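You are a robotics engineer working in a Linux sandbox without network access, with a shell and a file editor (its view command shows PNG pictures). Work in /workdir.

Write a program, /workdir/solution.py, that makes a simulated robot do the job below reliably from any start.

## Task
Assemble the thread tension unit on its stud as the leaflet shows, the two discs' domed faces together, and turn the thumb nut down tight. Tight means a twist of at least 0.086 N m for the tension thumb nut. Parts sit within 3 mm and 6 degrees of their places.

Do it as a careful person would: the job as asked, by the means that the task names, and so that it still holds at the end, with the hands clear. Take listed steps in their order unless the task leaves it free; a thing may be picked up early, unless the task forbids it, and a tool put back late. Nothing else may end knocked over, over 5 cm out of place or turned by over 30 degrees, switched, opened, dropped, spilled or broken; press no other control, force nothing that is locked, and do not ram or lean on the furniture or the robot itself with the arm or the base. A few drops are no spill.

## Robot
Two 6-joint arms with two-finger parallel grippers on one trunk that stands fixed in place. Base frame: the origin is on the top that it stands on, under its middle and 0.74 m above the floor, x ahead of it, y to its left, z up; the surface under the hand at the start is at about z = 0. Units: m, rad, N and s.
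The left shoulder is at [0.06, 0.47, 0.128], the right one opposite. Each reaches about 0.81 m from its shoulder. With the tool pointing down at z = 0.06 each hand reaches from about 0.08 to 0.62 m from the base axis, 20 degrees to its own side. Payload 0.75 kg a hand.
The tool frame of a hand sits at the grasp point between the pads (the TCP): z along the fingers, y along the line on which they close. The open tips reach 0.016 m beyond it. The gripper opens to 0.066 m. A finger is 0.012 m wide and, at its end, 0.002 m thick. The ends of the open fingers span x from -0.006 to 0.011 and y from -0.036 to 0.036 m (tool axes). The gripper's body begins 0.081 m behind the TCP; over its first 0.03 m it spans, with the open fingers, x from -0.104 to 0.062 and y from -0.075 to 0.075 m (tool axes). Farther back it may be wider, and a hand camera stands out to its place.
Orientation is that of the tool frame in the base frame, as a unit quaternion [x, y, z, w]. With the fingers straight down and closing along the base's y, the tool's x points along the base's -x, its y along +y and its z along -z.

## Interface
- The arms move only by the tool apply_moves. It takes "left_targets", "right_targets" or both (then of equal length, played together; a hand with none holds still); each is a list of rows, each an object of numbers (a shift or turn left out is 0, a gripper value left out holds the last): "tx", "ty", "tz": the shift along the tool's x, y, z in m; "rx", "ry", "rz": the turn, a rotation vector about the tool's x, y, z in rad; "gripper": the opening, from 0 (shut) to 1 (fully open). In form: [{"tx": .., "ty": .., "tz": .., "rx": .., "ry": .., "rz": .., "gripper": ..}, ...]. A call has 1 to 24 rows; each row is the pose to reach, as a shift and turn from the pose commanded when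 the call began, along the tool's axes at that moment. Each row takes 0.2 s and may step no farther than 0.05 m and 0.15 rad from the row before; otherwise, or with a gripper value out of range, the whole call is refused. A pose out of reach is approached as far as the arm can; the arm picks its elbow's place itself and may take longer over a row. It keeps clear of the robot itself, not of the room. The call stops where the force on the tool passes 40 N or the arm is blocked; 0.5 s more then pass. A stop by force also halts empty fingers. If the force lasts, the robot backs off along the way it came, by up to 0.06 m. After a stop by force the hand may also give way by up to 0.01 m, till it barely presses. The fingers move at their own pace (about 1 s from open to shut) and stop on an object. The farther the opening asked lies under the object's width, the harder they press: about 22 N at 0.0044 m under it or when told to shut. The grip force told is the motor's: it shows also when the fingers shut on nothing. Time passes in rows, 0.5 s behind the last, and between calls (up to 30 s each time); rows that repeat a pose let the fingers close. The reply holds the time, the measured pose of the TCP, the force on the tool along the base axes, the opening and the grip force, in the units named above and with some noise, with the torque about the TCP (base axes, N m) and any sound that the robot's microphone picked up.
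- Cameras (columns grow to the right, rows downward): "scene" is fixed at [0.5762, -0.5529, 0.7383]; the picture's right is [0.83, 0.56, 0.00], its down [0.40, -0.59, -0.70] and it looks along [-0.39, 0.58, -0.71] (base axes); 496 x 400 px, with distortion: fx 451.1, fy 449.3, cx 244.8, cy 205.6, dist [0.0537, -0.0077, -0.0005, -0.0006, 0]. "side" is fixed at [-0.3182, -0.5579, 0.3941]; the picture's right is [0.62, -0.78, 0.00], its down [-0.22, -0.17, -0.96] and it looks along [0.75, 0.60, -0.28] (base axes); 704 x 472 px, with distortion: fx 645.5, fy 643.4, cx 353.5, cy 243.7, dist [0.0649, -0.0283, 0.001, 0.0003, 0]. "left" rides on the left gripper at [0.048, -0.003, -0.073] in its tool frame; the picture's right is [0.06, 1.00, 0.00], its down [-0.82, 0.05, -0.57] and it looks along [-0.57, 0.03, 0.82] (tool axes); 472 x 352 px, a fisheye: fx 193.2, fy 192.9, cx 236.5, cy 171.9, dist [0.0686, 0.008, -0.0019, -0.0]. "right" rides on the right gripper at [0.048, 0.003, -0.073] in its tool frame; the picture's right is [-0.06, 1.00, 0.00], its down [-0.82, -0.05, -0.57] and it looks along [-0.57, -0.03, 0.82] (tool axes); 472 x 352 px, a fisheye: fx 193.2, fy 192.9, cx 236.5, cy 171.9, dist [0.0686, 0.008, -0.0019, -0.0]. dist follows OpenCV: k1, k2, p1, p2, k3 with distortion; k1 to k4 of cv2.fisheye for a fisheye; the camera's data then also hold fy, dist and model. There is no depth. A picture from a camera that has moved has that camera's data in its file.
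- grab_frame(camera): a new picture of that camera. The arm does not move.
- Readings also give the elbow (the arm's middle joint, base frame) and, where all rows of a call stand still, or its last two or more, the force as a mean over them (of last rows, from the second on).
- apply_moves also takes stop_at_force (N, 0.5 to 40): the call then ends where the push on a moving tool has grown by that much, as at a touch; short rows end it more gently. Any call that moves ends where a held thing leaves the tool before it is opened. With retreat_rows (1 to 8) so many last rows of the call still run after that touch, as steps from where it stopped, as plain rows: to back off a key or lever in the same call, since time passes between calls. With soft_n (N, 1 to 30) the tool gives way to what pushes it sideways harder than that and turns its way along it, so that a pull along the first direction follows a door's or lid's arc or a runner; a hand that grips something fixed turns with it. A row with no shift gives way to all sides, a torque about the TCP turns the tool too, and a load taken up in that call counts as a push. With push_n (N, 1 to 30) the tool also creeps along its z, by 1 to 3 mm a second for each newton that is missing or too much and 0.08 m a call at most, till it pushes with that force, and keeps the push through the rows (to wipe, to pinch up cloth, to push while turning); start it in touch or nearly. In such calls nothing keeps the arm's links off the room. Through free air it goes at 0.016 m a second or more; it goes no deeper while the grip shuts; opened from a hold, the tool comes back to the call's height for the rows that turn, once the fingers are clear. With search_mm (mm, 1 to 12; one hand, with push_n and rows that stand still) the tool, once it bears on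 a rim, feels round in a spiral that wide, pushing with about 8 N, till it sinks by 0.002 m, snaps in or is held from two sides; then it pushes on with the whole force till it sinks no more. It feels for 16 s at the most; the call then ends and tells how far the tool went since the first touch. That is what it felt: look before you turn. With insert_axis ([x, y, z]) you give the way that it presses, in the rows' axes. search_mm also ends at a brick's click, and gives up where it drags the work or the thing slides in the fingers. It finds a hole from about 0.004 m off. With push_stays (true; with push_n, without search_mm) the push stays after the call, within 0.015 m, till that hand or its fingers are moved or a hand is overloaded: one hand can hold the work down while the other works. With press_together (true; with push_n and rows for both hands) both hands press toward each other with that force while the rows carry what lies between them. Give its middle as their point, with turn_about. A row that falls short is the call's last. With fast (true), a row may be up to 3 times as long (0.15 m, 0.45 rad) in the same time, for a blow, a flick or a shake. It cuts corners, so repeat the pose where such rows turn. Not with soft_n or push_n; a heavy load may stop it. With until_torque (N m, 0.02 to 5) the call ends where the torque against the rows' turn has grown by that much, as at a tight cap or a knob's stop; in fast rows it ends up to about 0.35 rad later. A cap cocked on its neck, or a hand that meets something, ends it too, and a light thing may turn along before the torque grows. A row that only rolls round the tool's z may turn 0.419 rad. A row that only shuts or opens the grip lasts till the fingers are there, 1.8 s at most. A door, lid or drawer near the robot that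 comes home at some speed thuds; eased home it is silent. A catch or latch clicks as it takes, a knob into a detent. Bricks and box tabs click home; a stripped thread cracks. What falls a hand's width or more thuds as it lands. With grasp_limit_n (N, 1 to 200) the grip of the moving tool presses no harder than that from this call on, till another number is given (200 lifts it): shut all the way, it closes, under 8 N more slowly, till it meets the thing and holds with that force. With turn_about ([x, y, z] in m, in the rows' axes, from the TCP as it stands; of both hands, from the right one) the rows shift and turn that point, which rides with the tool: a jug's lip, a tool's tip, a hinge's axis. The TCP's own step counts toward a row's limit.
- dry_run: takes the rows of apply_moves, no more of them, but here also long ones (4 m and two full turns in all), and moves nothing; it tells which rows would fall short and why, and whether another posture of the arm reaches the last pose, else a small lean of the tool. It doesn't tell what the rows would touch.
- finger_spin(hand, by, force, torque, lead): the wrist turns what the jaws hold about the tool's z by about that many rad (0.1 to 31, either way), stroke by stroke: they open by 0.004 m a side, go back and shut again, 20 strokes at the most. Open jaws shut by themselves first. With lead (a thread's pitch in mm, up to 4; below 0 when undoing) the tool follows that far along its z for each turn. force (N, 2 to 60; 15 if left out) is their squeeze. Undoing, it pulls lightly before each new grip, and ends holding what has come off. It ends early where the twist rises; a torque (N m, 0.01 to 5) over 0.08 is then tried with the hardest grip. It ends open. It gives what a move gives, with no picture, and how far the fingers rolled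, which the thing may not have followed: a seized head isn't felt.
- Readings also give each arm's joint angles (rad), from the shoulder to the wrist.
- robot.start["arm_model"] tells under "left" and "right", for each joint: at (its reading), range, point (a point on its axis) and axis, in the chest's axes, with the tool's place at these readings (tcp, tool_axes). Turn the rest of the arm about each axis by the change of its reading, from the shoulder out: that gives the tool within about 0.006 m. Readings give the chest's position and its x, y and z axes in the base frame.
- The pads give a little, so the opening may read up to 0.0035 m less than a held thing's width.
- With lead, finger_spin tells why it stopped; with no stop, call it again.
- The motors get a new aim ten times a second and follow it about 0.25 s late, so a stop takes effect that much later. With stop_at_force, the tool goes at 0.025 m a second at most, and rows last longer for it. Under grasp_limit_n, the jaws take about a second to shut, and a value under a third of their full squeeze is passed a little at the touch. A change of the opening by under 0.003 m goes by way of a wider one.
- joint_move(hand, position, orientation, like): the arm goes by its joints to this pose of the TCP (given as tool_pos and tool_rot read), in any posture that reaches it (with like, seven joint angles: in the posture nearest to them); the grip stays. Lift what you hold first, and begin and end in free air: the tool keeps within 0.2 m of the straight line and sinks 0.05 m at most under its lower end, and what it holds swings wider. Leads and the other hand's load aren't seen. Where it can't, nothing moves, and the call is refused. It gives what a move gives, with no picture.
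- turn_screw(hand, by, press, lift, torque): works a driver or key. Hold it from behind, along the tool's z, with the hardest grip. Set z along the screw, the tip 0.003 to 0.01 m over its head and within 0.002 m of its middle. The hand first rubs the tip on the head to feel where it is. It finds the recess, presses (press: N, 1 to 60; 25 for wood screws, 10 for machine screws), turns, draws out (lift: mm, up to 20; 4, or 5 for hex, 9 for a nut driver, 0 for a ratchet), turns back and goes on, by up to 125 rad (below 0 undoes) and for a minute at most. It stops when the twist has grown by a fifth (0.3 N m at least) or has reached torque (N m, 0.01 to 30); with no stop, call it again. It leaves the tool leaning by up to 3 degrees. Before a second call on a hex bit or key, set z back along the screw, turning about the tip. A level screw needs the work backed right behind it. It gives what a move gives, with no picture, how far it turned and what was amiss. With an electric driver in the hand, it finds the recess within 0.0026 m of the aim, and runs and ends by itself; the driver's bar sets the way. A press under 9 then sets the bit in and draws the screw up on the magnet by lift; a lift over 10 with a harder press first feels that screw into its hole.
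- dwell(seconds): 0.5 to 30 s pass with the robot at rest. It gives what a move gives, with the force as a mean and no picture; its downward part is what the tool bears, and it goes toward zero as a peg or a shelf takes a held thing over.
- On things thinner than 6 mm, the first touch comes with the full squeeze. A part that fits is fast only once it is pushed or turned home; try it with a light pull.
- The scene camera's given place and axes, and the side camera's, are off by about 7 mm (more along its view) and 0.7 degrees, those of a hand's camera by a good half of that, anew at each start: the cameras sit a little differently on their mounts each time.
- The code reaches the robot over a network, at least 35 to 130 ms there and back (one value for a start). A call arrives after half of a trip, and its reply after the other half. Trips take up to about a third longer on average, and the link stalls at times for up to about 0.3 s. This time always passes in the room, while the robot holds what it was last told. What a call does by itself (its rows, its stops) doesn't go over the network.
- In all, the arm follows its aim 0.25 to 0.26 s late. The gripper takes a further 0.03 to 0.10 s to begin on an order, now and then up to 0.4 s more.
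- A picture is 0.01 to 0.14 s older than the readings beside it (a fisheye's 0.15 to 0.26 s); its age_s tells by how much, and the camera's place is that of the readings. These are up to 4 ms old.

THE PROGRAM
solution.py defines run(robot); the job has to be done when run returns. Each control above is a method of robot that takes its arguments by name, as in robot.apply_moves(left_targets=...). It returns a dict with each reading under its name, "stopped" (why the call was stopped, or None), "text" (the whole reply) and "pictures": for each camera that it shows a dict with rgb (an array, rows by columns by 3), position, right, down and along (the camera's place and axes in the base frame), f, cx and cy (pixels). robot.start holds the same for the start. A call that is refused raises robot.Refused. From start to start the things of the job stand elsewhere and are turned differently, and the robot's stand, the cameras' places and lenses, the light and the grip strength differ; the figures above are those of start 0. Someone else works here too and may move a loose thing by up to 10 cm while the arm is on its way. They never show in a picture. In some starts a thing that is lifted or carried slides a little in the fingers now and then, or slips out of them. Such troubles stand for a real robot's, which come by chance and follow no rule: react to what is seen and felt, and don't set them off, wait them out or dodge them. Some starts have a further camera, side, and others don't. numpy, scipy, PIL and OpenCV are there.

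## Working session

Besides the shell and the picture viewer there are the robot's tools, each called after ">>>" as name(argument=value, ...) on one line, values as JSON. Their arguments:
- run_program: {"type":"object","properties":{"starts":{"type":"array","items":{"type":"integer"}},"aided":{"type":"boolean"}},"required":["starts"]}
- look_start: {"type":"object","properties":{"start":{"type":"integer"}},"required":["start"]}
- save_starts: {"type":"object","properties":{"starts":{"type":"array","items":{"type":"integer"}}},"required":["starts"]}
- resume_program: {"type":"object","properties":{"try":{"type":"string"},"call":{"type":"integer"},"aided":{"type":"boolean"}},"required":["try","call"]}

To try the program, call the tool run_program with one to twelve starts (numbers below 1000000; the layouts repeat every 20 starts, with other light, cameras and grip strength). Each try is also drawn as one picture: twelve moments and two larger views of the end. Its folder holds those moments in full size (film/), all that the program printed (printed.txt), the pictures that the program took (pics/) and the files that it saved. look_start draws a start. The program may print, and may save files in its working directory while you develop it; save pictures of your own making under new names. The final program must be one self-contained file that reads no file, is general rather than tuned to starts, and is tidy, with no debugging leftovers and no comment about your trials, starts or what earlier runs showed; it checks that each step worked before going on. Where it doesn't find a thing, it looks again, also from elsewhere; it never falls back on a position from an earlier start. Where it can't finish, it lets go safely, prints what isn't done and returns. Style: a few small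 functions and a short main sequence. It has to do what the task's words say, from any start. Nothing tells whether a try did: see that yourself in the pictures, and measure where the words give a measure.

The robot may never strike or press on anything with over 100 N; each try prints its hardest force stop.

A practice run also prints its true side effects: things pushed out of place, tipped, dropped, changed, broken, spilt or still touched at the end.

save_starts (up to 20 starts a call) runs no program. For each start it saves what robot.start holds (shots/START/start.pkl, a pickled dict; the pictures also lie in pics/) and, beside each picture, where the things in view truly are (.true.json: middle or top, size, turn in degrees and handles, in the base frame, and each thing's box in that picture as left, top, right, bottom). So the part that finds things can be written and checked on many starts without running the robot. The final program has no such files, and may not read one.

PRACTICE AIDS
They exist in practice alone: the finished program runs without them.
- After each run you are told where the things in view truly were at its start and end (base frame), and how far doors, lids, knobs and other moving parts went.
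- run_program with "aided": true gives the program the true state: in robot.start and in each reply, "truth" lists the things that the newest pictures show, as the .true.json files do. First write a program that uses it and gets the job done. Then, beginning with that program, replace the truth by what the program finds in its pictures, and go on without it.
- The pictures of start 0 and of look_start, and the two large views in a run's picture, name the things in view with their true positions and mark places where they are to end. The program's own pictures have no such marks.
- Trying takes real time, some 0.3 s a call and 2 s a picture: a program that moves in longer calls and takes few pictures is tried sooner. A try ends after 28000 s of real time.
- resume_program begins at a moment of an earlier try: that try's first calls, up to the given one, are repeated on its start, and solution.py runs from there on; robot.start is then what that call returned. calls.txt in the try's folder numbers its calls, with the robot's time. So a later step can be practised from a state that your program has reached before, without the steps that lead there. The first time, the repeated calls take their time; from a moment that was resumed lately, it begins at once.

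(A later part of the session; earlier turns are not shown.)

```bash
cd /workdir; cat src/g_search.py src/h_job.py
```

```text
# ---------------------------------------------------------------- searching

FELT, PEG = 12.0, 9.0       # heights of the board and of a peg's shoulder on it
CELL = 2.0
GRID = np.stack(np.meshgrid(np.arange(40, 510, CELL), np.arange(-410, 410, CELL), [0], indexing="ij"), -1)[:, :, 0]
AXES = [rot(Z * 2.4 * i) @ rot(X * np.arccos(1 - (i + 0.5) / 50)) @ Z for i in range(100)]      # evenly spread directions
Spot = collections.namedtuple("Spot", "place tint")


def opened(image, size):
    """The image without what is narrower than size cells."""
    return cv2.morphologyEx(image.astype(np.float32), cv2.MORPH_OPEN, cv2.getStructuringElement(cv2.MORPH_ELLIPSE, (size, size)))


class TopView:
    """Pictures laid together on a level plane, each counting most where it looks straight down."""

    def __init__(self, pictures, height):
        self.points, layers = GRID + Z * height, []
        for picture in pictures:
            camera = picture.arm.camera_at(picture.reading)
            pixels = picture.project(apply(inv(camera), self.points)).astype(np.float32)
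            shown = picture.shows(pixels) * (1 - cv2.remap(picture.covered(), pixels, None, cv2.INTER_LINEAR))
            tints = picture.tints(picture.colours(pixels))
            around = (cv2.medianBlur(np.clip(128 + 100 * tints, 0, 255).astype(np.uint8), 33) - 128.0) / 100
            odd = np.clip(norm((tints - around) / [0.8, 0.22, 0.22]), 0, 1) * ~felt_like(tints)
            layers.append(np.dstack([tints, odd, odd * 0 + 1]) * (shown * unit(camera[:3, 3] - self.points)[..., 2] ** 10)[..., None])
        total = sum(layers)
        self.seen = total[..., 4] > 0.01
        self.tints, self.odd = total[..., :3] / (total[..., 4:] + 1e-9), self.seen * total[..., 3] / (total[..., 4] + 1e-9)

    def board(self):
        """The felt board, as a solid."""
        felt = opened(self.seen & felt_like(self.tints), 9) > 0
        if not felt.any():
            raise Trouble("the board is not in sight")
        middle, size, turn = cv2.minAreaRect(self.points[felt][:, :2].astype(np.float32))
        return Solid([(x, y, z) for x, y in cv2.boxPoints((middle, np.add(size, 10), turn)) for z in (-FELT, FELT)], 500)

    def slabs(self):
        """The middles of the grey patches that are large enough for the block, the likeliest first."""
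        grey = self.seen & (np.abs(self.tints[..., 1]) < 0.14) & (self.tints[..., 2] > -0.17)
        count, labels = cv2.connectedComponents(opened(cv2.medianBlur(grey.astype(np.uint8), 5), 19).astype(np.uint8))
        patches = [self.points[labels == label] for label in range(1, count)]
        patches.sort(key=lambda patch: abs(np.log(len(patch) * CELL ** 2 / 8500)) + norm(patch.mean(0) - GRID.mean((0, 1))) / 200)
        return [patch.mean(0) for patch in patches]

    def spots(self):
        """The small things that stand out from their surroundings."""
        odd = cv2.GaussianBlur(opened(self.odd, 5), (0, 0), 3)
        peaks = (odd > 0.33) & (odd == cv2.dilate(odd, np.ones((13, 13))))
        peaks[:8] = peaks[-6:] = peaks[:, :8] = peaks[:, -8:] = False
        tints = cv2.GaussianBlur(self.tints, (0, 0), 1.5)
        return [Spot(place, tint) for place, tint in zip(self.points[peaks], tints[peaks])]


def likeliest(pictures, shape, guesses, reach, few):
    """The few of the guessed poses whose edges match the pictures most, when shifted by up to reach mm."""
    def merit(picture, T):
        points, tangents = picture.edges(shape, T)
        if len(points) < 12:
            return 0
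        pixels, normals = picture.trace(T, points, tangents)
        some, pixel_reach = slice(None, None, 1 + len(points) // 120), int(reach * picture.focal[0] / norm(T[:3, 3])) + 1
        return (picture.slide(pixels[some], normals[some], pixel_reach).max() - 0.08) * picture.lengths(T, pixels).sum()
    return sorted(guesses, key=lambda T: sum(merit(picture, inv(picture.camera) @ T) for picture in pictures))[-few:]


def fit_all(pictures, shape, T, doubt):
    """Fit shape to one picture after the other, twice round. The pose is in the base frame."""
    cov, fits = np.diag(doubt ** 2), []
    for picture in pictures * 2:
        cov = cov + np.diag(sigmas(0.6, 0.6, 0.3, 0.3) ** 2)
        fits.append(picture.fit(shape, inv(picture.camera) @ T, cov, picture.screens))
        if fits[-1].share > 0.4:
            T, cov = picture.camera @ fits[-1].pose, np.linalg.inv(np.linalg.inv(cov) + fits[-1].information)
    fits = fits[len(pictures):]
    return Fit(T, None, np.mean([fit.share for fit in fits]), np.mean([fit.score for fit in fits]))


def explain(pictures, kind, place):
    """The way of lying near place in which a part of this kind fits the pictures best; upright has the benefit."""
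    body, fits = Shape(*kind.shape.solids[:1 if kind.keyed else None]), []
    lying = [aimed(pose(place), axis) @ pose(-Z * body.corners[:, 2].mean()) for axis in (Z, -Z, *AXES)]
    for T, tip, benefit in [(lying[0], 1, 1.12), (lying[1], 1, 1.04)] + [(T, 9, 1) for T in likeliest(pictures, body, lying, 10, 4)]:
        fit = fit_all(pictures, body, T, sigmas(5, 5, tip, 1))
        if kind.keyed:
            turns = likeliest(pictures, kind.shape, [fit.pose @ spin(Z, turn) for turn in range(0, 360, 8)], 1.5, 1)
            fit = fit_all(pictures, kind.shape, turns[0], sigmas(1.5, 1.5, tip / 2, 4))
        fits.append(fit._replace(score=fit.score * (benefit + 0.02 * fit.pose[2, 2])))
    return max(fits, key=lambda fit: fit.score)


# ---------------------------------------------------------------- the job

TRAVEL = 160.0              # a height of the tool at which the fingers and their load pass over the stud
PAD = np.array([3.4, 0, 16.0])      # the middle of the fingertips, in the tool's axes
DEPTH = 4.5                 # how far behind the tips a thing is best held


def grasp(grip, turn, lean=0.0, depth=DEPTH):
    """The tool in a thing's axes, as it holds it at grip."""
    return pose((grip[0], 0, grip[1])) @ spin(Z, turn) @ spin(Y, 180 + lean) @ pose(Z * depth - PAD)


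def opening(grip):
    return grip[2] + 11


class Job:

    def __init__(self, robot):
        self.robot, self.arms = robot, [Arm(robot, name) for name in ("left", "right")]
        self.block, self.parts = Thing(BLOCK), [Thing(kind) for kind in PARTS]
        self.map = Map(self.arms, [self.block] + self.parts)
        self.board, self.spots, self.busy = None, [], None

    # ------------------------------------------------------------ moving about

    def use(self, arm):
        """One arm at a time works over the board."""
        if self.busy not in (None, arm):
            self.park(self.busy)
        self.busy = arm

    def park(self, arm):
        arm.travel(arm.facing((250, 430 * arm.side, 230)), TRAVEL)

    def travel(self, arm, goal, grip=None):
        self.use(arm)
        arm.travel(goal, TRAVEL, grip)

    def ground(self, points):
        """The height of the surface under each of the points."""
        return FELT * (self.board.gap(np.c_[points[:, :2], np.ones(len(points))]) < 0) if self.board else FELT

    def headroom(self, T, width):
        points = apply(T, hand(width).points)
        return (points[:, 2] - self.ground(points)).min()

    def clearance(self, T, width, but=None):
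        """About how far a hand at T is from all things but one, and from the spots where something was seen."""
        things = [thing for thing in self.map.things if thing.known and thing.holder not in self.arms]
        others = [(thing.kind.shape, thing.pose) for thing in things if thing is not but]
        others += [(SPOT, pose(spot.place * [1, 1, 0])) for spot in self.spots
                   if all(norm(spot.place - thing.middle) > 22 for thing in things)]
        return min([hand(width).gap(shape, inv(T) @ place) for shape, place in others
                    if norm(place[:2, 3] - T[:2, 3]) < (250 if shape is BLOCK.shape else 110)], default=99)

    def free(self, arm, T, width, margin, but=None):
        return arm.reaches(T) and self.headroom(T, width) > margin and self.clearance(T, width, but) > margin

    # ------------------------------------------------------------ looking

    def look(self, arm):
        """Take a picture, and learn from the loose things near the camera that it shows where they are expected."""
        picture = Picture(self.robot.grab_frame(camera=arm.name)["pictures"][arm.name])
        self.map.follow(arm)
        picture.seen = {}
        for thing in self.map.things:
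            if thing.known and not thing.holder:
                self.map.loosen(thing, sigmas(0.05, 0, 0, 0.05))
                if norm(thing.middle - arm.camera[:3, 3]) < (400 if thing is self.block else 200):
                    picture.seen[thing] = self.map.see(arm, picture, thing)
        picture.camera, picture.arm, picture.reading, picture.screens = arm.camera, arm, arm.reading, self.map.screens(arm)
        return picture

    def look_at(self, arm, point, distance, turn=0, lean=0):
        """Look from about that distance, turn and lean, as far as the reach and the things around allow."""
        for back, more, out in itertools.product((0, 30, 60, 110, 170), (0, 45, -45, 90, -90), (0, 15, 30, 45)):
            T = arm.facing(point, 0, -out) @ spin(Z, turn + more) @ spin(Y, lean) @ pose((-20, 0, 73 - distance - back))
            if self.free(arm, T, OPEN, 12):
                self.travel(arm, T, None if self.held(arm) else OPEN)
                return self.look(arm)
        raise Trouble("no place to look from")

    def nearest(self, point):
        return min(self.arms, key=lambda arm: norm(arm.shoulder - point))

    def calibrate(self, arm):
        """Views of the block from several postures tell the errors of the arm's readings."""
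        views = ((230, 0, 0), (200, 75, -12), (200, -75, -12), (190, 0, -35), (180, 0, 12))
        seen = [self.look_at(arm, self.block.middle - 20 * Z, *view).seen.get(self.block) for view in views]
        if sum(fit is not None for fit in seen) < 3:
            raise Trouble(f"the {arm.name} camera does not make out the block")

    def held(self, arm):
        return next((part for part in self.parts if part.holder is arm), None)

    def check_grip(self, arm, part):
        """Look how the part sits in the fingers: it may have slid, or swung about the line between the pads."""
        picture, shape = self.look(arm), part.kind.shape
        if arm.width < 5:
            part.forget()
            raise Trouble(f"the {part.kind.name} is not in the fingers")
        self.map.loosen(part, sigmas(0.15, 0.15, 1.5, 1))
        view, screens = inv(picture.camera), self.map.screens(arm, part)
        pivot = view @ part.pose @ pose((part.grip[0], 0, part.grip[1]), part.pose[:3, :3].T @ arm.pose[:3, :3])
        swung = [pivot @ spin(Y, turn) @ inv(pivot) @ view @ part.pose for turn in range(-54, 55, 6)]
        same = picture.fit(shape, view @ part.pose, np.diag(sigmas(0.6, 0.4, 2, 2) ** 2), screens)
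        other = best_fit(picture, shape, swung, sigmas(2, 2, 3, 3), screens)
        if other.score > same.score + 0.12 * abs(same.score) + 2:
            self.map.put(part, picture.camera @ other.pose, sigmas(1.5, 1.5, 3, 3), arm)
        self.map.see(arm, picture, part)
        return picture

    # ------------------------------------------------------------ picking up

    def grasps(self, part, grip, leans):
        """Tool poses around the part as it lies, with the fingertips clear of the surface."""
        for turn in (0, 180) if part.kind.keyed else range(0, 360, 15):
            for lean in leans:
                T = part.pose @ grasp(grip, turn, lean)
                short = max(0.7 - self.headroom(T, opening(grip)), 0) / max(-T[2, 2], 0.1)
                if T[2, 2] < -0.6 and short < DEPTH + 0.5:
                    yield T @ pose(-Z * short), abs(lean) + 60 * (grip[0] > 0 and turn > 0)

    def plan_pick(self, part):
        """The arm, its pose and the grip: if possible such that it can fit the part without changing hands."""
        grips = part.kind.grips
        for grip, leans, direct in [(grips[0], range(-30, 31, 10), True)] + [(g, range(-180, 180, 15), False) for g in grips]:
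            options = [(tilt(T @ spin(X, 180)) + cost * direct + 6 * abs(arm.inverse(T)[5]) + norm(part.middle - arm.shoulder) / 10,
                        arm, T) for T, cost in self.grasps(part, grip, leans) for arm in self.arms
                       if arm.reaches(T) and arm.reaches(raised(T, 30))]
            for _, arm, T in sorted(options, key=lambda option: option[0]):
                held = inv(T) @ part.pose
                if self.clearance(T, opening(grip), part) > 2 and self.clearance(T @ pose(-30 * Z), opening(grip), part) > 2:
                    if self.plan_fit(arm, part, held) is not None if direct else self.plan_handover(arm, part, held, grip):
                        return arm, T, grip
        raise Trouble(f"no way to take hold of the {part.kind.name}")

    def pick(self, part):
        arm, T, grip = self.plan_pick(part)
        relative = inv(part.pose) @ T
        self.travel(arm, T @ pose(-30 * Z), opening(grip))
        self.close_on(arm, part, relative, grip)
        arm.go(raised(arm.pose, 25), step=6)
        self.check_grip(arm, part)

    def close_on(self, arm, part, relative, grip):
        """From nearby, put the fingers around the part, shut them and see that they hold it."""
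        for back in (8, 0):
            self.map.loosen(part, sigmas(0.5, 0.1, 0.1, 1))
            if not self.map.see(arm, self.look(arm), part) and back:
                part.forget()
                raise Trouble(f"the {part.kind.name} is not where it was")
            arm.arrive(part.pose @ relative @ pose(-back * Z), 2.0 if back else 0.8)
        self.map.see(arm, self.look(arm), part)
        before = part.pose
        arm.grip(0)
        if abs(arm.width - grip[2] + 1) > 4:
            arm.grip(opening(grip))
            arm.go(arm.pose @ pose(-30 * Z), step=10)
            raise Trouble(f"the fingers did not get hold of the {part.kind.name}")
        centred = pose(-arm.pose[:3, 1] * apply(inv(arm.pose) @ before, (grip[0], 0, grip[1]))[1]) @ before
        self.map.put(part, centred, sigmas(0.8, 0.4, 2, 2), arm)
        part.grip = grip

    def plan_handover(self, *args):
        return None

    # ------------------------------------------------------------ fitting

    def on_stud(self, height, turn=0.0):
        return self.block.pose @ pose(Z * height) @ spin(Z, turn)

    def release_height(self, part, held):
        """Where the part is let go: just over its seat, with the fingertips above what lies there."""
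        tips = apply(inv(held), fingers(opening(part.kind.grips[0])).corners)[:, 2].min()
        return part.kind.seat + max(2.0 - tips, 2.0)

    def plan_fit(self, arm, part, held):
        """How to turn the part, held so in the tool's axes, for the hand to get from the stud's tip to the seat."""
        options, low = [], self.release_height(part, held)
        for turn in (0,) if part.kind.keyed else range(0, 360, 10):
            top, seat = (self.on_stud(height, turn) @ inv(held) for height in (STUD_TOP + 10, low))
            if arm.reaches(top) and arm.reaches(seat) and seat[2, 2] < -0.75:
                options.append((abs(arm.inverse(top)[5]) + 3 * abs(seat[:3, 1] @ self.block.pose[:3, 0]), turn, seat))
        for _, turn, seat in sorted(options, key=lambda option: option[0]):
            if self.clearance(seat, opening(part.kind.grips[0]) - 4, part) > 0.5:
                return turn
        return None

    def sink(self, arm, part, goal):
        """Lower the part lightly onto the tip that it meets at goal, and wiggle it if it stays there."""
        held, lift = inv(arm.pose) @ part.pose, np.eye(6)[1]
        for _ in range(6):
            step = (arm.steer(held, goal) - arm.joints) * (1 - lift)
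            if norm(step * [0, 0, 0, 200, 200, 25]) < 0.3:
                break
            arm.play([arm.joints + step] * 2)
        drop = (arm.steer(held, goal @ pose(-4.5 * Z)) - arm.joints) * lift
        arm.play([arm.joints + drop * share for share in (0.2, 0.4, 0.6, 0.8, 1, 1)])
        for radius in (1.4, 2.0, 2.4):
            if offset(goal, part.pose)[2] < -3:
                break
            arm.wiggle(radius, 0.6)

    def thread(self, arm, part, level, depth):
        """Get the part over the tip at level, and see it go down to depth under it."""
        for shift in ((0, 0), (0, 0), (0.7, 0), (-0.7, 0), (0, 0.6), (0, -0.6), (1.3, 0), (-1.3, 0)):
            held = inv(arm.pose) @ part.pose
            turn = self.plan_fit(arm, part, held)
            if turn is None:
                raise Trouble(f"the {part.kind.name} has swung too far in the fingers")
            arm.arrive(self.on_stud(level + 5, turn) @ inv(held), 1.5)
            self.map.loosen(self.block, sigmas(0.3, 0, 0, 0.2))
            self.check_grip(arm, part)
            if offset(self.on_stud(level, turn), part.pose)[2] < 1:
                continue
            aim = pose(arm.pose[:3, :2] @ shift)
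            self.sink(arm, part, aim @ self.on_stud(level, turn))
            self.check_grip(arm, part)
            miss = offset(self.on_stud(level, turn), part.pose)
            if miss[2] < -depth and tilt(inv(self.block.pose) @ part.pose) < 15:
                return turn
            arm.go(raised(arm.pose, 10), step=5)
        raise Trouble(f"the {part.kind.name} does not go on")

    def fit(self, arm, part):
        kind, held = part.kind, inv(arm.pose) @ part.pose
        self.travel(arm, arm.aloft(self.on_stud(STUD_TOP + 35, self.plan_fit(arm, part, held)) @ inv(held), 0))
        self.map.loosen(self.block, sigmas(0.5, 0, 0, 0.5))
        if not self.check_grip(arm, part).seen[self.block]:
            raise Trouble("the block is not where it was")
        turn = self.thread(arm, part, STUD_TOP, 2.5)
        if kind is NUT:
            return
        if kind.keyed:
            level = PIN_TOP - (6.5 if kind is CHECK_SPRING else 0)
            arm.go(self.on_stud(level + 12) @ inv(part.pose) @ arm.pose, step=4)
            self.check_grip(arm, part)
            self.thread(arm, part, level, 4 if kind is CHECK_SPRING else 2.5)
        held = inv(arm.pose) @ part.pose
        arm.go(self.on_stud(self.release_height(part, held), turn) @ inv(held), step=3)
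        self.let_go(arm, part, turn)

    def let_go(self, arm, part, turn):
        arm.grip(opening(part.grip) - 4)
        self.map.put(part, self.on_stud(part.kind.seat, turn), sigmas(0.5, 1.5, 2, 2), self.block)
        self.map.loosen(self.block, sigmas(0.7, 0, 0, 0.7))
        arm.go(arm.aloft(pose(self.block.pose[:3, 2] * (STUD_TOP + 10 - part.kind.seat)) @ arm.pose, 0), step=12)
```

```bash
cd /workdir; cat dev/exp_head.py dev/spy.py; echo ------; cat dev/e3.py; echo ------; cat dev/e4.py; echo ------; cat dev/e5.py; echo -----; cat dev/resume.py
```

```text
import pickle,time
np.set_printoptions(precision=2, suppress=True, linewidth=170)
NAMES={'tension stud block':BLOCK,'spring barrel':BARREL,'check spring':CHECK_SPRING,'thread guard':GUARD,'release washer':RELEASE_WASHER,'stop washer':STOP_WASHER,'beehive spring':BEEHIVE,'numbered dial':DIAL,'tension thumb nut':NUT}
def truekind(t):
    if t['name']=='tension disc': return UPPER_DISC if t['tilt']>90 else LOWER_DISC
    return NAMES.get(t['name'])
def truepose(t):
    n=t['name']; T=pose(np.array(t['centre'])*1000)@spin(Z,t['yaw'])
    if t['tilt']>170 and n!='tension disc': T=T@spin(X,180)
    off={'check spring':-9.5,'thread guard':-7.5}.get(n,0)
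    return T@pose((off,0,-t['size'][2]*500))
def errs(A): return np.r_[np.degrees(A.error[:6]),A.error[6:9],np.degrees(A.error[9:12])]
LOG=[]
def dump():
    pickle.dump(LOG,open('log.pkl','wb'))
def record(job,arm,reply,tag,shares=None):
    LOG.append(dict(tag=tag,arm=arm.name,pic=reply['pictures'][arm.name],reading=arm.reading.copy(),w=arm.width,truth=reply.get('truth'),error=arm.error.copy(),cam=arm.camera,tool=arm.pose,shares=shares,
      things={t.kind.name:(t.pose,getattr(t.holder,'name',None) or (t.holder and 'block')) for t in job.map.things if t.rest is not None}))
def d6(d): return np.r_[d[:3],np.degrees(d[3:])]

# instrumentation
JOB=None; TRUTH={}
def wrap(cls,name,after):
    f=getattr(cls,name)
    def g(self,*a,**k):
        r=f(self,*a,**k); after(self,r,*a); return r
    setattr(cls,name,g)
class Spy:
    def __init__(s,robot): s.r=robot; s.start=robot.start; s.Refused=robot.Refused
    def __getattr__(s,n): return getattr(s.r,n)
    def grab_frame(s,**k):
        s.last=s.r.grab_frame(**k)
        for t in s.last.get('truth') or []:
            if truekind(t): TRUTH[truekind(t)]=t
        return s.last
def tr(k):
    t=TRUTH.get(k); return '' if not t else f"T{(np.array(t['centre'])*1000).round().astype(int).tolist()} y{t['yaw']:.0f} t{t['tilt']}"
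def caller():
    import sys; f=sys._getframe(3); o=[]
    while f and len(o)<3:
        if f.f_code.co_name not in('g','<listcomp>'): o.append(f.f_code.co_name)
        f=f.f_back
    return '<'.join(o)
wrap(Job,'look',lambda J,p,A:record(J,A,J.robot.last,caller(),{t.kind.name:f and round(float(f.share),2) for t,f in p.seen.items()}))
def after_check(J,p,A,part):
    LOG[-1]['things'][part.kind.name]=(part.pose,A.name); LOG[-1]['cam']=A.camera; LOG[-1]['tool']=A.pose; LOG[-1]['tag']=part.kind.name[:8]+' '+caller()
    h=inv(A.pose)@part.pose; e=offset(J.block.pose,part.pose); s=J.map.slots[part]
    print(f'   {caller().split("<")[0]:7s} held {h[:3,3].round(1)} swing {np.degrees(np.arctan2(h[0,2],-h[2,2])):.0f} rel {e[:3].round(1)} tilt {tilt(inv(J.block.pose)@part.pose):.0f}',tr(part.kind))
wrap(Job,'check_grip',after_check)
wrap(Arm,'wiggle',lambda A,r,*a:print('      wiggle',a[0],A.force[2]))

def restore(robot,run,n,index=-1):
    "Job as it was at a look of an earlier log"
    st=pickle.load(open(f'/workdir/shots/{n}/start.pkl','rb')); log=pickle.load(open(f'/workdir/runs/{run}/log.pkl','rb'))
    real=robot.start; robot.start=st; J=Job(robot); robot.start=real; log=log[:index%len(log)+1]
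    for A in J.arms:
        A.note(real); A.error=[l for l in log if l['arm']==A.name][-1]['error'].copy(); s=J.map.slots[A]; J.map.cov[s[:12],s[:12]]*=.01; J.map.posture[A]=A.reading
    for th in J.map.things:
        if th.kind.name in log[-1]['things']:
            T,h=log[-1]['things'][th.kind.name]
            J.map.put(th,T,sigmas(.5,.2,.1,.5),{None:None,'block':J.block,'left':J.arms[0],'right':J.arms[1]}[h]); th.grip=th.kind.grips[0] if th.kind.grips else None
    J.busy=[A for A in J.arms if A.name==log[-1]['arm']][0]
    return J
------

# instrumentation
JOB=None; TRUTH={}
def wrap(cls,name,after):
    f=getattr(cls,name)
    def g(self,*a,**k):
        r=f(self,*a,**k); after(self,r,*a); return r
    setattr(cls,name,g)
class Spy:
    def __init__(s,robot): s.r=robot; s.start=robot.start; s.Refused=robot.Refused
    def __getattr__(s,n): return getattr(s.r,n)
    def grab_frame(s,**k):
        s.last=s.r.grab_frame(**k)
        for t in s.last.get('truth') or []:
            if truekind(t): TRUTH[truekind(t)]=t
        return s.last
def tr(k):
    t=TRUTH.get(k); return '' if not t else f"T{(np.array(t['centre'])*1000).round().astype(int).tolist()} y{t['yaw']:.0f} t{t['tilt']}"
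def caller():
    import sys; f=sys._getframe(3); o=[]
    while f and len(o)<3:
        if f.f_code.co_name not in('g','<listcomp>'): o.append(f.f_code.co_name)
        f=f.f_back
    return '<'.join(o)
wrap(Job,'look',lambda J,p,A:record(J,A,J.robot.last,caller(),{t.kind.name:f and round(float(f.share),2) for t,f in p.seen.items()}))
def after_check(J,p,A,part):
    LOG[-1]['things'][part.kind.name]=(part.pose,A.name); LOG[-1]['cam']=A.camera; LOG[-1]['tool']=A.pose; LOG[-1]['tag']=part.kind.name[:8]+' '+caller()
    h=inv(A.pose)@part.pose; e=offset(J.block.pose,part.pose); s=J.map.slots[part]
    print(f'   {caller().split("<")[0]:7s} held {h[:3,3].round(1)} swing {np.degrees(np.arctan2(h[0,2],-h[2,2])):.0f} rel {e[:3].round(1)} tilt {tilt(inv(J.block.pose)@part.pose):.0f}',tr(part.kind))
wrap(Job,'check_grip',after_check)
wrap(Arm,'wiggle',lambda A,r,*a:print('      wiggle',a[0],A.force[2]))
def run(robot):
    robot=Spy(robot); J=Job(robot); B=J.block
    for t in robot.start['truth']:
        if truekind(t): TRUTH[truekind(t)]=t
    def stub(th): J.map.put(th,truepose(TRUTH[th.kind]),sigmas(1,.3,.1,1))
    try:
        for A in J.arms: J.map.see_fingers(A,Picture(robot.start['pictures'][A.name])); J.park(A)
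        stub(B)
        for A in J.arms: J.calibrate(A); print(errs(A))
        for A in J.arms[::-1]:
            for x,y,yaw in ((150,200,0),(290,200,0),(410,200,0),(300,90,-90),(300,290,-90)):
                J.travel(A,pose((x,y*A.side,190))@spin(Z,yaw*A.side)@spin(Y,180),OPEN); J.look(A); LOG[-1]['tag']='survey'
        for th in J.parts:
            print('==',th.kind.name,round(time.process_time()))
            for i in range(3):
                try:
                    if not th.holder:
                        stub(th); A=J.nearest(th.middle); J.look_at(A,th.middle,125,0,-15); LOG[-1]['tag']='id '+th.kind.name; J.look_at(A,th.middle,125,80,-25); LOG[-1]['tag']='id '+th.kind.name
                        J.pick(th)
                    A=th.holder; J.fit(A,th); break
                except Trouble as e: print('TROUBLE',e); J.busy.go(J.busy.aloft(J.busy.pose,TRAVEL),step=10)
            else: return
            if th.kind is not NUT: J.look(A); LOG[-1]['tag']='seated '+th.kind.name; print('   seated',tr(th.kind),tr(BLOCK))
        pickle.dump((J.map.cov,[m.error for m in J.map.slots],[(t.rest) for t in J.map.things],A.name,A.aim,[a.mount for a in J.arms]),open('state.pkl','wb'))
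    finally: dump()
------
def run(robot):
    robot=Spy(robot); J=restore(robot,'015_start2',2); th=J.parts[-1]
    try:
        A=J.busy; J.look_at(A,th.middle,125,80,-25)
        J.pick(th); A=th.holder; J.fit(A,th)
        A.grip(34); J.map.put(th,th.pose,sigmas(.3,1,1,1),J.block)
        def at(q6,z,x):
            best=min(range(0,360,2),key=lambda t:abs(A.inverse(J.on_stud(z,t)@spin(Y,180)@pose((-x,0,-16)))[5]-q6))
            return J.on_stud(z,best)@spin(Y,180)@pose((-x,0,-16))
        for k in range(20):
            z=offset(J.block.pose,th.pose)[2]
            A.arrive(at(-2.7,z+4,2),1.0)
            if k%2: p=J.look(A); J.map.loosen(th,sigmas(.1,2,.1,0)); f=J.map.see(A,p,th); LOG[-1]['tag']='stroke'
            A.grip(0,grasp_limit_n=6)
            r=A.send([np.r_[0,0,0,0,0,.3*(i+1)] for i in range(18)],until_torque=.05)
            print('z',round(z,1),'q6',A.reading[5].round(2),'tw',round(A.twist,3),round(A.width,1),A.force,bool(r['stopped']))
            if r['stopped']: A.take_aim()
            A.grip(34)
            if r['stopped']: break
            by=-2.7-A.reading[5]; A.send([np.r_[0,0,0,0,0,by*(i+1)/14] for i in range(14)])
        for n in (6,9,12,16,22,22,200,'spin'):
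            J.map.loosen(J.block,sigmas(.5,0,0,.5)); J.look(A); print(tr(NUT),tr(BLOCK))
            A.arrive(at(-.5,97,3.4),.7)
            if n=='spin':
                r=A.note(robot.finger_spin(hand=A.name,by=1,force=15,torque=.12)); print(r['text'].split('chest axes')[1]); break
            A.grip(0,grasp_limit_n=n); print('N',n,round(A.width,1),end=': ')
            for j in range(3):
                r=A.send([np.r_[0,0,0,0,0,.05*(i+1)] for i in range(2)]+[np.r_[0,0,0,0,0,.1]]*3)
                print('lag',(A.inverse(A.aim)[5]-A.reading[5]).round(4),'tw',round(A.twist,3),round(A.width,1),r['text'].split('chest axes')[1].split('\n')[1:],end=' ')
            A.grip(34)
        J.look(A); print(tr(NUT),tr(BLOCK))
    finally: dump()
------
def run(robot):
    robot=Spy(robot); J=Job(robot); B=J.block
    for t in robot.start['truth']:
        if truekind(t): TRUTH[truekind(t)]=t
    def survey(poses):
        for A in J.arms:
            for x,y,yaw in poses:
                J.travel(A,pose((x,y*A.side,190))@spin(Z,yaw*A.side)@spin(Y,180),OPEN); J.look(A); LOG[-1]['tag']='survey'
    try:
        for A in J.arms: J.map.see_fingers(A,Picture(robot.start['pictures'][A.name])); J.park(A)
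        survey(((390,200,0),(270,200,0),(140,200,0)))
        t=TRUTH[BLOCK]; J.map.put(B,truepose(t),sigmas(5,5,8 if t['tilt'] else 3,3))
        for A in J.arms[::-1]: J.calibrate(A)
        print(B.pose[:3,3],tilt(B.pose),tr(BLOCK),np.sqrt(J.map.cov.diagonal()[J.map.slots[B]])*[1,1,1,57,57,57])
        if not t['tilt']:
            T=aimed(B.pose,Z); T[2,3]=12; J.map.impose(B,T,sigmas(1e3,.1,.1,1e3))
        survey(((190,90,-90),(190,330,-90),(380,330,-90),(380,90,-90)))
        n=int(abs(t['yaw']))
        todo=[BARREL,GUARD,BEEHIVE,NUT]+[[CHECK_SPRING,LOWER_DISC,UPPER_DISC,RELEASE_WASHER,STOP_WASHER,DIAL][(n+i)%6] for i in (0,2,3)]
        todo=[(k.name,np.array(TRUTH[k]['centre'])*1000) for k in todo if k in TRUTH]+[('peg',np.array([[265,-225,15],[265,300,15]][n%2]))]
        for name,p in sorted(todo,key=lambda a:a[1][1]):
            p=np.r_[p[:2],15]; A=J.nearest(p)
            for v in ((125,0,-15),(125,80,-25)): J.look_at(A,p,*v); LOG[-1]['tag']='id '+name
    finally: dump()
-----

def restore(robot,run,n,index=-1):
    "Job as it was at a look of an earlier log"
    st=pickle.load(open(f'/workdir/shots/{n}/start.pkl','rb')); log=pickle.load(open(f'/workdir/runs/{run}/log.pkl','rb'))
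    real=robot.start; robot.start=st; J=Job(robot); robot.start=real; log=log[:index%len(log)+1]
    for A in J.arms:
        A.note(real); A.error=[l for l in log if l['arm']==A.name][-1]['error'].copy(); s=J.map.slots[A]; J.map.cov[s[:12],s[:12]]*=.01; J.map.posture[A]=A.reading
    for th in J.map.things:
        if th.kind.name in log[-1]['things']:
            T,h=log[-1]['things'][th.kind.name]
            J.map.put(th,T,sigmas(.5,.2,.1,.5),{None:None,'block':J.block,'left':J.arms[0],'right':J.arms[1]}[h]); th.grip=th.kind.grips[0] if th.kind.grips else None
    J.busy=[A for A in J.arms if A.name==log[-1]['arm']][0]
    return J
```

```bash
cd /workdir; cat dev/lib.py; echo -----; cat dev/cal.py; echo ------; cat dev/sv.py; echo ------; cat dev/idt.py; echo -----; cat dev/v4.py; echo ----; cat tab.py; ls runs; ls shots | head -30
```

```text
import glob,pickle,time,json,sys
for f in sorted(glob.glob('/workdir/src/[a-y]*.py')): exec(compile(open(f).read(),f,'exec'))
np.set_printoptions(precision=2, suppress=True, linewidth=170)
def draw(pic,items,c=None,h=44,z=4,gam=.7,txt='',r=14):
    "items: (shape,T,screens)"
    tr=[]
    for it in items:
        P,Tn=pic.edges(*it)
        if len(P): uv,n=pic.trace(it[1],P,Tn); tr.append((uv,*pic.seek(uv,n,1.5)))
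    if c is None: c=pic.project(items[0][1][:3,3]+items[0][1][:3,:3]@items[0][0].corners.mean(0))
    M=np.array([[1/z,0,c[0]-h],[0,1/z,c[1]-h]])
    im=cv2.warpAffine(((pic.rgb[...,::-1]/255)**gam*255).astype(np.uint8),M,(int(2*h*z),int(2*h*z)),flags=cv2.INTER_CUBIC|cv2.WARP_INVERSE_MAP)
    for uv,d,w in tr:
        for u,dd,ww in zip(uv,d,w):
            cv2.circle(im,tuple(int(round(a*16)) for a in (u-c+h)*z),r,(0,255,255) if abs(dd)<.6 and ww>.3 else (0,0,255),-1,cv2.LINE_AA,4)
    if txt: cv2.putText(im,txt,(3,13),0,.45,(0,0,0),3); cv2.putText(im,txt,(3,13),0,.45,(255,255,255),1)
    return im
def sheet(ims,n,fn='/workdir/v/a.png'):
    ims=list(ims)
    while len(ims)%n: ims.append(np.zeros_like(ims[0]))
    cv2.imwrite(fn,np.vstack([np.hstack(ims[i:i+n]) for i in range(0,len(ims),n)]))
class FakeRobot:
    def __init__(s,start): s.start=start
def shot(n): return pickle.load(open(f'/workdir/shots/{n}/start.pkl','rb'))
NAMES={'tension stud block':BLOCK,'spring barrel':BARREL,'check spring':CHECK_SPRING,'thread guard':GUARD,'release washer':RELEASE_WASHER,'stop washer':STOP_WASHER,'beehive spring':BEEHIVE,'numbered dial':DIAL,'tension thumb nut':NUT}
def truekind(t):
    if t['name']=='tension disc': return UPPER_DISC if t['tilt']>90 else LOWER_DISC
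    return NAMES.get(t['name'])
def truepose(t):
    n=t['name']; T=pose(np.array(t['centre'])*1000)@spin(Z,t['yaw'])
    if t['tilt']>170 and n!='tension disc': T=T@spin(X,180)
    off={'check spring':-9.5,'thread guard':-7.5}.get(n,0)
    return T@pose((off,0,-t['size'][2]*500))
def errs(A): return np.r_[np.degrees(A.error[:6]),A.error[6:9],np.degrees(A.error[9:12])]
-----
exec(open('/workdir/dev/lib.py').read())
STARTS=[101,103,105,106,110,115,117,118]
import functools
@functools.lru_cache(None)
def load(n,run='019'):
    log=pickle.load(open(f'/workdir/runs/{run}_start{n}/log.pkl','rb'))
    for l in log: l['P']=Picture(l['pic'])
    return log
def arm_at(J,l):
    for a in J.arms: a.reading=a.inverse(a.facing((250,430*a.side,230)))
    A=[a for a in J.arms if a.name==l['arm']][0]; A.reading=l['reading']; A.width=l['w']; return A
def truths(l): return {truekind(t):t for t in l['truth'] if truekind(t)}
def newjob(n):
    st=shot(n); J=Job(FakeRobot(st))
    for A in J.arms: J.map.see_fingers(A,Picture(st['pictures'][A.name]))
    return J
def replay(J,ls):
    sh=[]
    for l in ls:
        A=arm_at(J,l); J.map.follow(A); f=J.map.see(A,l['P'],J.block) if norm(J.block.middle-A.camera[:3,3])<400 else None; sh.append(f.share if f else 0)
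    return np.array(sh)
def judge(J,log):
    E=[]
    for l in log:
        if not l['tag'].startswith('id'): continue
        A=arm_at(J,l); A.error[12:]=0
        for k,t in truths(l).items():
            if k.name in l['tag'] and t['tilt'] in (0,180) and k in(BARREL,NUT,DIAL,RELEASE_WASHER,GUARD,UPPER_DISC):
                T=truepose(t); f=l['P'].fit(k.shape,inv(A.camera)@T,np.diag(sigmas(5,5,2,2)**2),J.map.screens(A))
                if f.share>.6: E.append((A.camera@f.pose)[:3,3]-T[:3,3])
    E=np.array(E); return E
if __name__=='__main__':
  for n in STARTS:
    log=load(n); cal=[l for l in log if 'calibrate' in l['tag']]; t=truths(cal[0])[BLOCK]; sv=[l for l in log if l['tag']=='survey']
    if t['tilt']: continue
    for mode in ('level','twice'):
        J=newjob(n); J.map.put(J.block,truepose(t)@pose((3,-3,0)),sigmas(10,.1,.1,3))
        sh=replay(J,cal)
        if mode!='level': sh=replay(J,sv)
        if mode=='twice':
            for A in J.arms: s=J.map.slots[A]; J.map.cov[s]=0; J.map.cov[:,s]=0; J.map.cov[s,s]=np.r_[ARM_DOUBT,PLAY]**2/4
            J.map.put(J.block,J.block.pose,sigmas(5,.1,.1,1)); sh=replay(J,cal+sv)
        E=judge(J,log); print(n,mode,J.block.pose[:2,3]-truepose(t)[:2,3],'mean',E.mean(0),'max',abs(E).max(0),len(E),sh[:10] if mode=='level' else [errs(A)[:9].round(1) for A in J.arms])
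------
exec(open('/workdir/dev/cal.py').read().split("if __name__")[0])
def calibrated(n):
    fn=f'/tmp/cal{n}.pkl'; J=newjob(n); import os
    if not os.path.exists(fn):
        log=load(n); cal=[l for l in log if 'calibrate' in l['tag']]; t=truths(cal[0])[BLOCK]
        J.map.put(J.block,truepose(t),sigmas(10,.1,.1,3) if not t['tilt'] else sigmas(10,5,10,5)); replay(J,cal+[l for l in log if l['tag']=='survey'][6:])
        pickle.dump(([a.error for a in J.arms],J.block.pose,J.map.cov),open(fn,'wb'))
    e,B,cov=pickle.load(open(fn,'rb')); J.map.put(J.block,B,sigmas(1,1,1,1)); J.map.cov=cov
    for a,x in zip(J.arms,e): a.error=x; a.error[12:]=0
    return J
def dress(J,l):
    A=arm_at(J,l); p=l['P']; p.arm,p.reading,p.camera,p.screens=A,l['reading'],A.camera,J.map.screens(A); return p
------
exec(open('/workdir/dev/sv.py').read())
KN={k.name:k for k in PARTS}; ims=[]
def strange(k,s): return norm((s.tint-k.tint)/[.3,.09,.11])
for n in map(int,sys.argv[2:]):
    log=load(n); sv=[l for l in log if l['tag']=='survey']; J=calibrated(n); V=TopView([dress(J,l) for l in sv],15); S=V.spots()
    ids=[l for l in log if l['tag'].startswith('id')]
    for a,b in zip(ids[::2],ids[1::2]):
        name=a['tag'][3:]; ps=[dress(J,a),dress(J,b)]; t=truths(a).get(KN.get(name))
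        c=np.array(t['centre'])*1000 if t else apply(a['tool'],[20,0,52]); s=min(S,key=lambda s:norm(s.place[:2]-c[:2]))
        if norm(s.place[:2]-c[:2])>20: print(n,name,'moved'); continue
        t0=time.time(); R=sorted([(explain(ps,k,s.place),k) for k in PARTS if strange(k,s)<3.5],key=lambda r:-r[0].score)
        f,k=R[0]
        print(n,name[:8],t and t['tilt'],'OK ' if k.name==name else '-- ',' | '.join(f'{k.name[:8]} c{strange(k,s):.1f} s{f.score:.0f} {f.share:.2f} t{tilt(f.pose):.0f}' for f,k in R[:3]),'err',(apply(f.pose,k.middle)-c).round(),f'{time.time()-t0:.0f}s',flush=True)
        if k.name!=name or abs(tilt(f.pose)-t['tilt'])>5:
            for p in ps: ims.append(draw(p,[(k.shape,inv(p.camera)@f.pose,p.screens)],h=40,z=2.5,txt=f'{n} {name[:8]}>{k.name[:8]}'))
if ims: sheet(ims,8,f'/workdir/v/{sys.argv[1]}.png')
-----
exec(open('/workdir/dev/lib.py').read())
KN={k.name:k for k in [BLOCK]+PARTS}
def shot_of(l,h=70,z=2.5,c=None,only=None,over=True):
    pic=Picture(l['pic']); V=inv(l['cam']); w=round(l['w']); fs=[(fingers(w),V@l['tool']),(palm(w),V@l['tool'])]
    items=[(KN[n].shape,V@T,fs+[(KN[m].shape,V@U) for m,(U,hh) in l['things'].items() if m!=n and (hh or m=='block')]) for n,(T,hd) in l['things'].items() if (only is None or n in only) and norm((V@T)[:3,3])<300]
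    if c is None: c=pic.project(apply(V@l['tool'],[8,0,18]))
    return draw(pic,items if over else [],c=np.array(c,float),h=h,z=z,txt=l['tag'],r=11)
if __name__=='__main__':
    log=pickle.load(open(sys.argv[1]+'/log.pkl','rb')); import re
    sel=[l for l in log if re.search(sys.argv[2],l['tag'])]; h=float(sys.argv[3]) if len(sys.argv)>3 else 60
    sheet([shot_of(l,h,190/h,over=len(sys.argv)<5) for l in sel[-15:]],min(5,len(sel)))
----
import json,glob,pickle,sys
for s in map(int,sys.argv[1:]):
    d={}
    for f in glob.glob(f'shots/{s}/pics/*.true.json'):
        for t in json.load(open(f))['things']:
            d[t['name']]=t
    st=pickle.load(open(f'shots/{s}/start.pkl','rb'))
    o=f'{s:2d} {len(st["pictures"])}'
    for n in ['tension stud block','spring barrel','thread guard','beehive spring','tension thumb nut','numbered dial']:
        t=d.get(n)
        if not t: o+=' | none'; continue
        c=t['centre']; o+=f' |{n.split()[-1][:3]} {c[0]*1000:.0f},{c[1]*1000:.0f},{c[2]*1000:.0f} y{t["yaw"]:.0f}'+(f' T{t["tilt"]}' if t['tilt'] else '')
    print(o)
002_start6
003_start0
004_start5
005_start0
006_start0
007_start0
008_start0
008_start9
009_start0
010_start2
011_start2
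012_start2
013_start2
014_start2
015_start2
016_start2
017_start2
018_start2
019_start101
019_start103
019_start105
019_start106
019_start110
019_start115
019_start117
019_start118
0
1
10
101
103
105
106
11
110
115
117
118
12
13
14
15
16
17
18
19
2
3
4
5
6
7
8
9
```

View /workdir/start0/pics/000_scene.png

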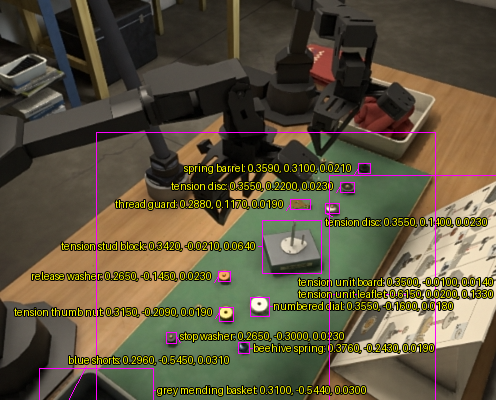

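View /workdir/v/a.png

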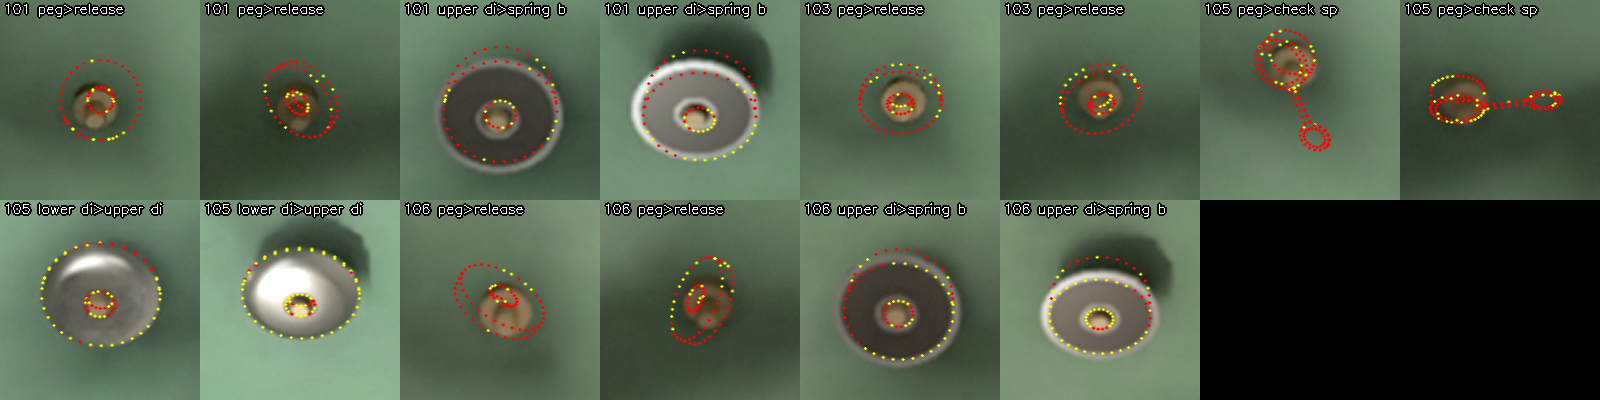

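View /workdir/v/b.png

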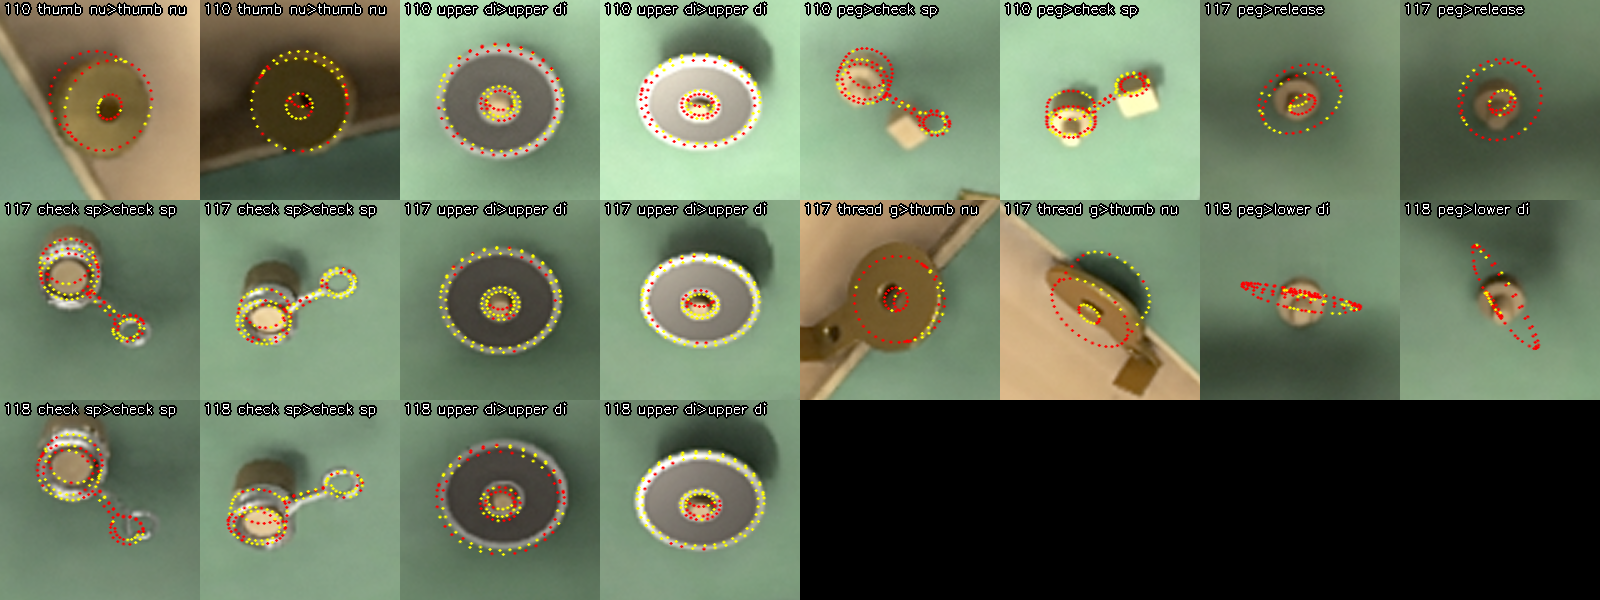

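```bash
cd /workdir; python3 tab.py $(seq 0 19) 101 103 105 106 110 115 117 118; cat runs/019_start101/printed.txt | head -40; ls runs/019_start101
```

```text
 0 4 |blo 342,-21,64 y45 |bar 359,310,21 y-114 |gua 288,117,19 y15 |spr 376,-243,19 y-127 |nut 315,-209,19 y16 |dia 355,-160,18 y-90
 1 4 |blo 317,28,64 y122 |bar 306,267,21 y131 |gua 180,18,14 y6 T19 |spr 441,-148,19 y45 |nut 204,-146,19 y28 |dia 355,-160,18 y-90
 2 4 |blo 268,15,64 y-79 |bar 420,147,21 y-115 |gua 237,355,19 y-163 |spr 356,-118,19 y-92 |nut 396,-8,19 y76 |dia 355,-160,18 y-90
 3 4 |blo 403,53,64 y178 |bar 211,31,21 y-117 |gua 184,213,13 y-115 T28 |spr 205,-65,19 y-75 |nut 300,-92,19 y6 |dia 355,-160,18 y-90
 4 4 |blo 379,22,64 y-80 |bar 298,78,21 y125 |gua 96,237,7 y-143 |spr 420,-297,19 y102 |nut 225,-160,19 y-110 |dia 355,-160,18 y-90
 5 4 |blo 449,12,64 y-94 |bar 213,188,21 y-152 |gua 200,322,19 y-61 |spr 165,63,7 y130 T180 |nut 436,-142,19 y-86 |dia 355,-160,18 y-90
 6 4 |blo 424,-5,64 y-92 |bar 169,-157,10 y-160 T134 |gua 154,86,7 y32 |spr 266,72,19 y-137 |nut 248,-58,19 y-171 |dia 355,-160,18 y-90
 7 4 |blo 213,-67,64 y-165 |bar 366,94,21 y-43 |gua 371,42,19 y-4 |spr 287,-358,19 y-21 |nut 389,-262,19 y-152 |dia 355,-160,18 y-90
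 8 4 |blo 231,36,64 y38 |bar 364,91,21 y-168 |gua 268,314,19 y-15 |spr 335,-41,19 y123 |nut 452,-30,19 y-99 |dia 355,-160,18 y-90
 9 4 |blo 355,20,64 y-136 |bar 230,72,21 y-4 |gua 210,195,19 y93 |spr 393,-85,19 y-118 |nut 438,-177,19 y-141 |dia 355,-160,18 y-90
10 4 |blo 240,44,64 y-131 |bar 368,-66,21 y-89 |gua 339,285,19 y-140 |spr 197,-231,19 y-134 |nut 184,-166,9 y81 T32 |dia 355,-160,18 y-90
11 4 |blo 208,-216,64 y8 |bar 381,307,21 y-112 |gua 112,52,7 y-34 |spr 416,-237,19 y-60 |nut 327,72,19 y163 |dia 355,-160,18 y-90
12 4 |blo 256,31,64 y88 |bar 383,14,21 y122 |gua 410,288,19 y-124 |spr 353,-240,19 y136 |nut 371,-40,19 y105 |dia 355,-160,18 y-90
13 4 |blo 341,-48,64 y100 |bar 196,-106,21 y30 |gua 130,166,7 y-36 |spr 222,-212,19 y111 |nut 256,-4,19 y50 |dia 355,-160,18 y-90
14 4 |blo 397,45,64 y-61 |bar 380,312,21 y176 |gua 240,263,19 y-22 |spr 414,-100,19 y-49 |nut 335,-267,19 y-38 |dia 355,-160,18 y-90
15 4 |blo 408,-10,64 y-109 |bar 283,162,21 y-151 |gua 115,12,7 y178 |spr 172,-267,7 y-175 |nut 147,-212,7 y112 |dia 355,-160,18 y-90
16 4 |blo 199,-23,64 y175 |bar 363,28,21 y-52 |gua 223,258,19 y111 |spr 206,78,19 y-113 |nut 454,80,19 y39 |dia 355,-160,18 y-90
17 4 |blo 345,-33,64 y-12 |bar 453,235,21 y-86 |gua 188,271,14 y-103 T46 |spr 222,-294,19 y57 |nut 199,-96,19 y-145 |dia 355,-160,18 y-90
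18 4 |blo 175,-200,61 y-102 T12 |bar 383,80,21 y-138 |gua 108,178,7 y117 |spr 179,60,7 y66 |nut 221,-43,19 y42 |dia 355,-160,18 y-90
19 4 |blo 246,59,64 y130 |bar 449,-81,21 y16 |gua 255,160,19 y-162 |spr 348,-108,19 y156 |nut 306,-324,19 y-177 |dia 355,-160,18 y-90
101 4 |blo 317,28,64 y122 |bar 306,267,21 y131 |gua 180,18,14 y6 T19 |spr 441,-148,19 y45 |nut 204,-146,19 y28 |dia 355,-160,18 y-90
103 4 |blo 403,53,64 y178 |bar 211,31,21 y-117 |gua 184,213,13 y-115 T28 |spr 205,-65,19 y-75 |nut 300,-92,19 y6 |dia 355,-160,18 y-90
105 4 |blo 449,12,64 y-94 |bar 213,188,21 y-152 |gua 200,322,19 y-61 |spr 165,63,7 y130 T180 |nut 436,-142,19 y-86 |dia 355,-160,18 y-90
106 4 |blo 424,-5,64 y-92 |bar 169,-157,10 y-160 T134 |gua 154,86,7 y32 |spr 266,72,19 y-137 |nut 248,-58,19 y-171 |dia 355,-160,18 y-90
110 4 |blo 240,44,64 y-131 |bar 368,-66,21 y-89 |gua 339,285,19 y-140 |spr 197,-231,19 y-134 |nut 184,-166,9 y81 T32 |dia 355,-160,18 y-90
115 4 |blo 408,-10,64 y-109 |bar 283,162,21 y-151 |gua 115,12,7 y178 |spr 172,-267,7 y-175 |nut 147,-212,7 y112 |dia 355,-160,18 y-90
117 4 |blo 345,-33,64 y-12 |bar 453,235,21 y-87 |gua 188,271,14 y-103 T46 |spr 222,-294,19 y57 |nut 199,-96,19 y-145 |dia 355,-160,18 y-90
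118 4 |blo 175,-200,61 y-102 T12 |bar 383,80,21 y-138 |gua 108,178,7 y117 |spr 179,60,7 y66 |nut 221,-43,19 y42 |dia 355,-160,18 y-90
[316.91  26.49  20.45] 0.4308240953130178 T[317, 28, 64] y122 t0 [1.52 2.31 1.93 0.23 0.23 0.38]
calls.txt
film
film.png
log.pkl
pics
printed.txt
solution.py
```

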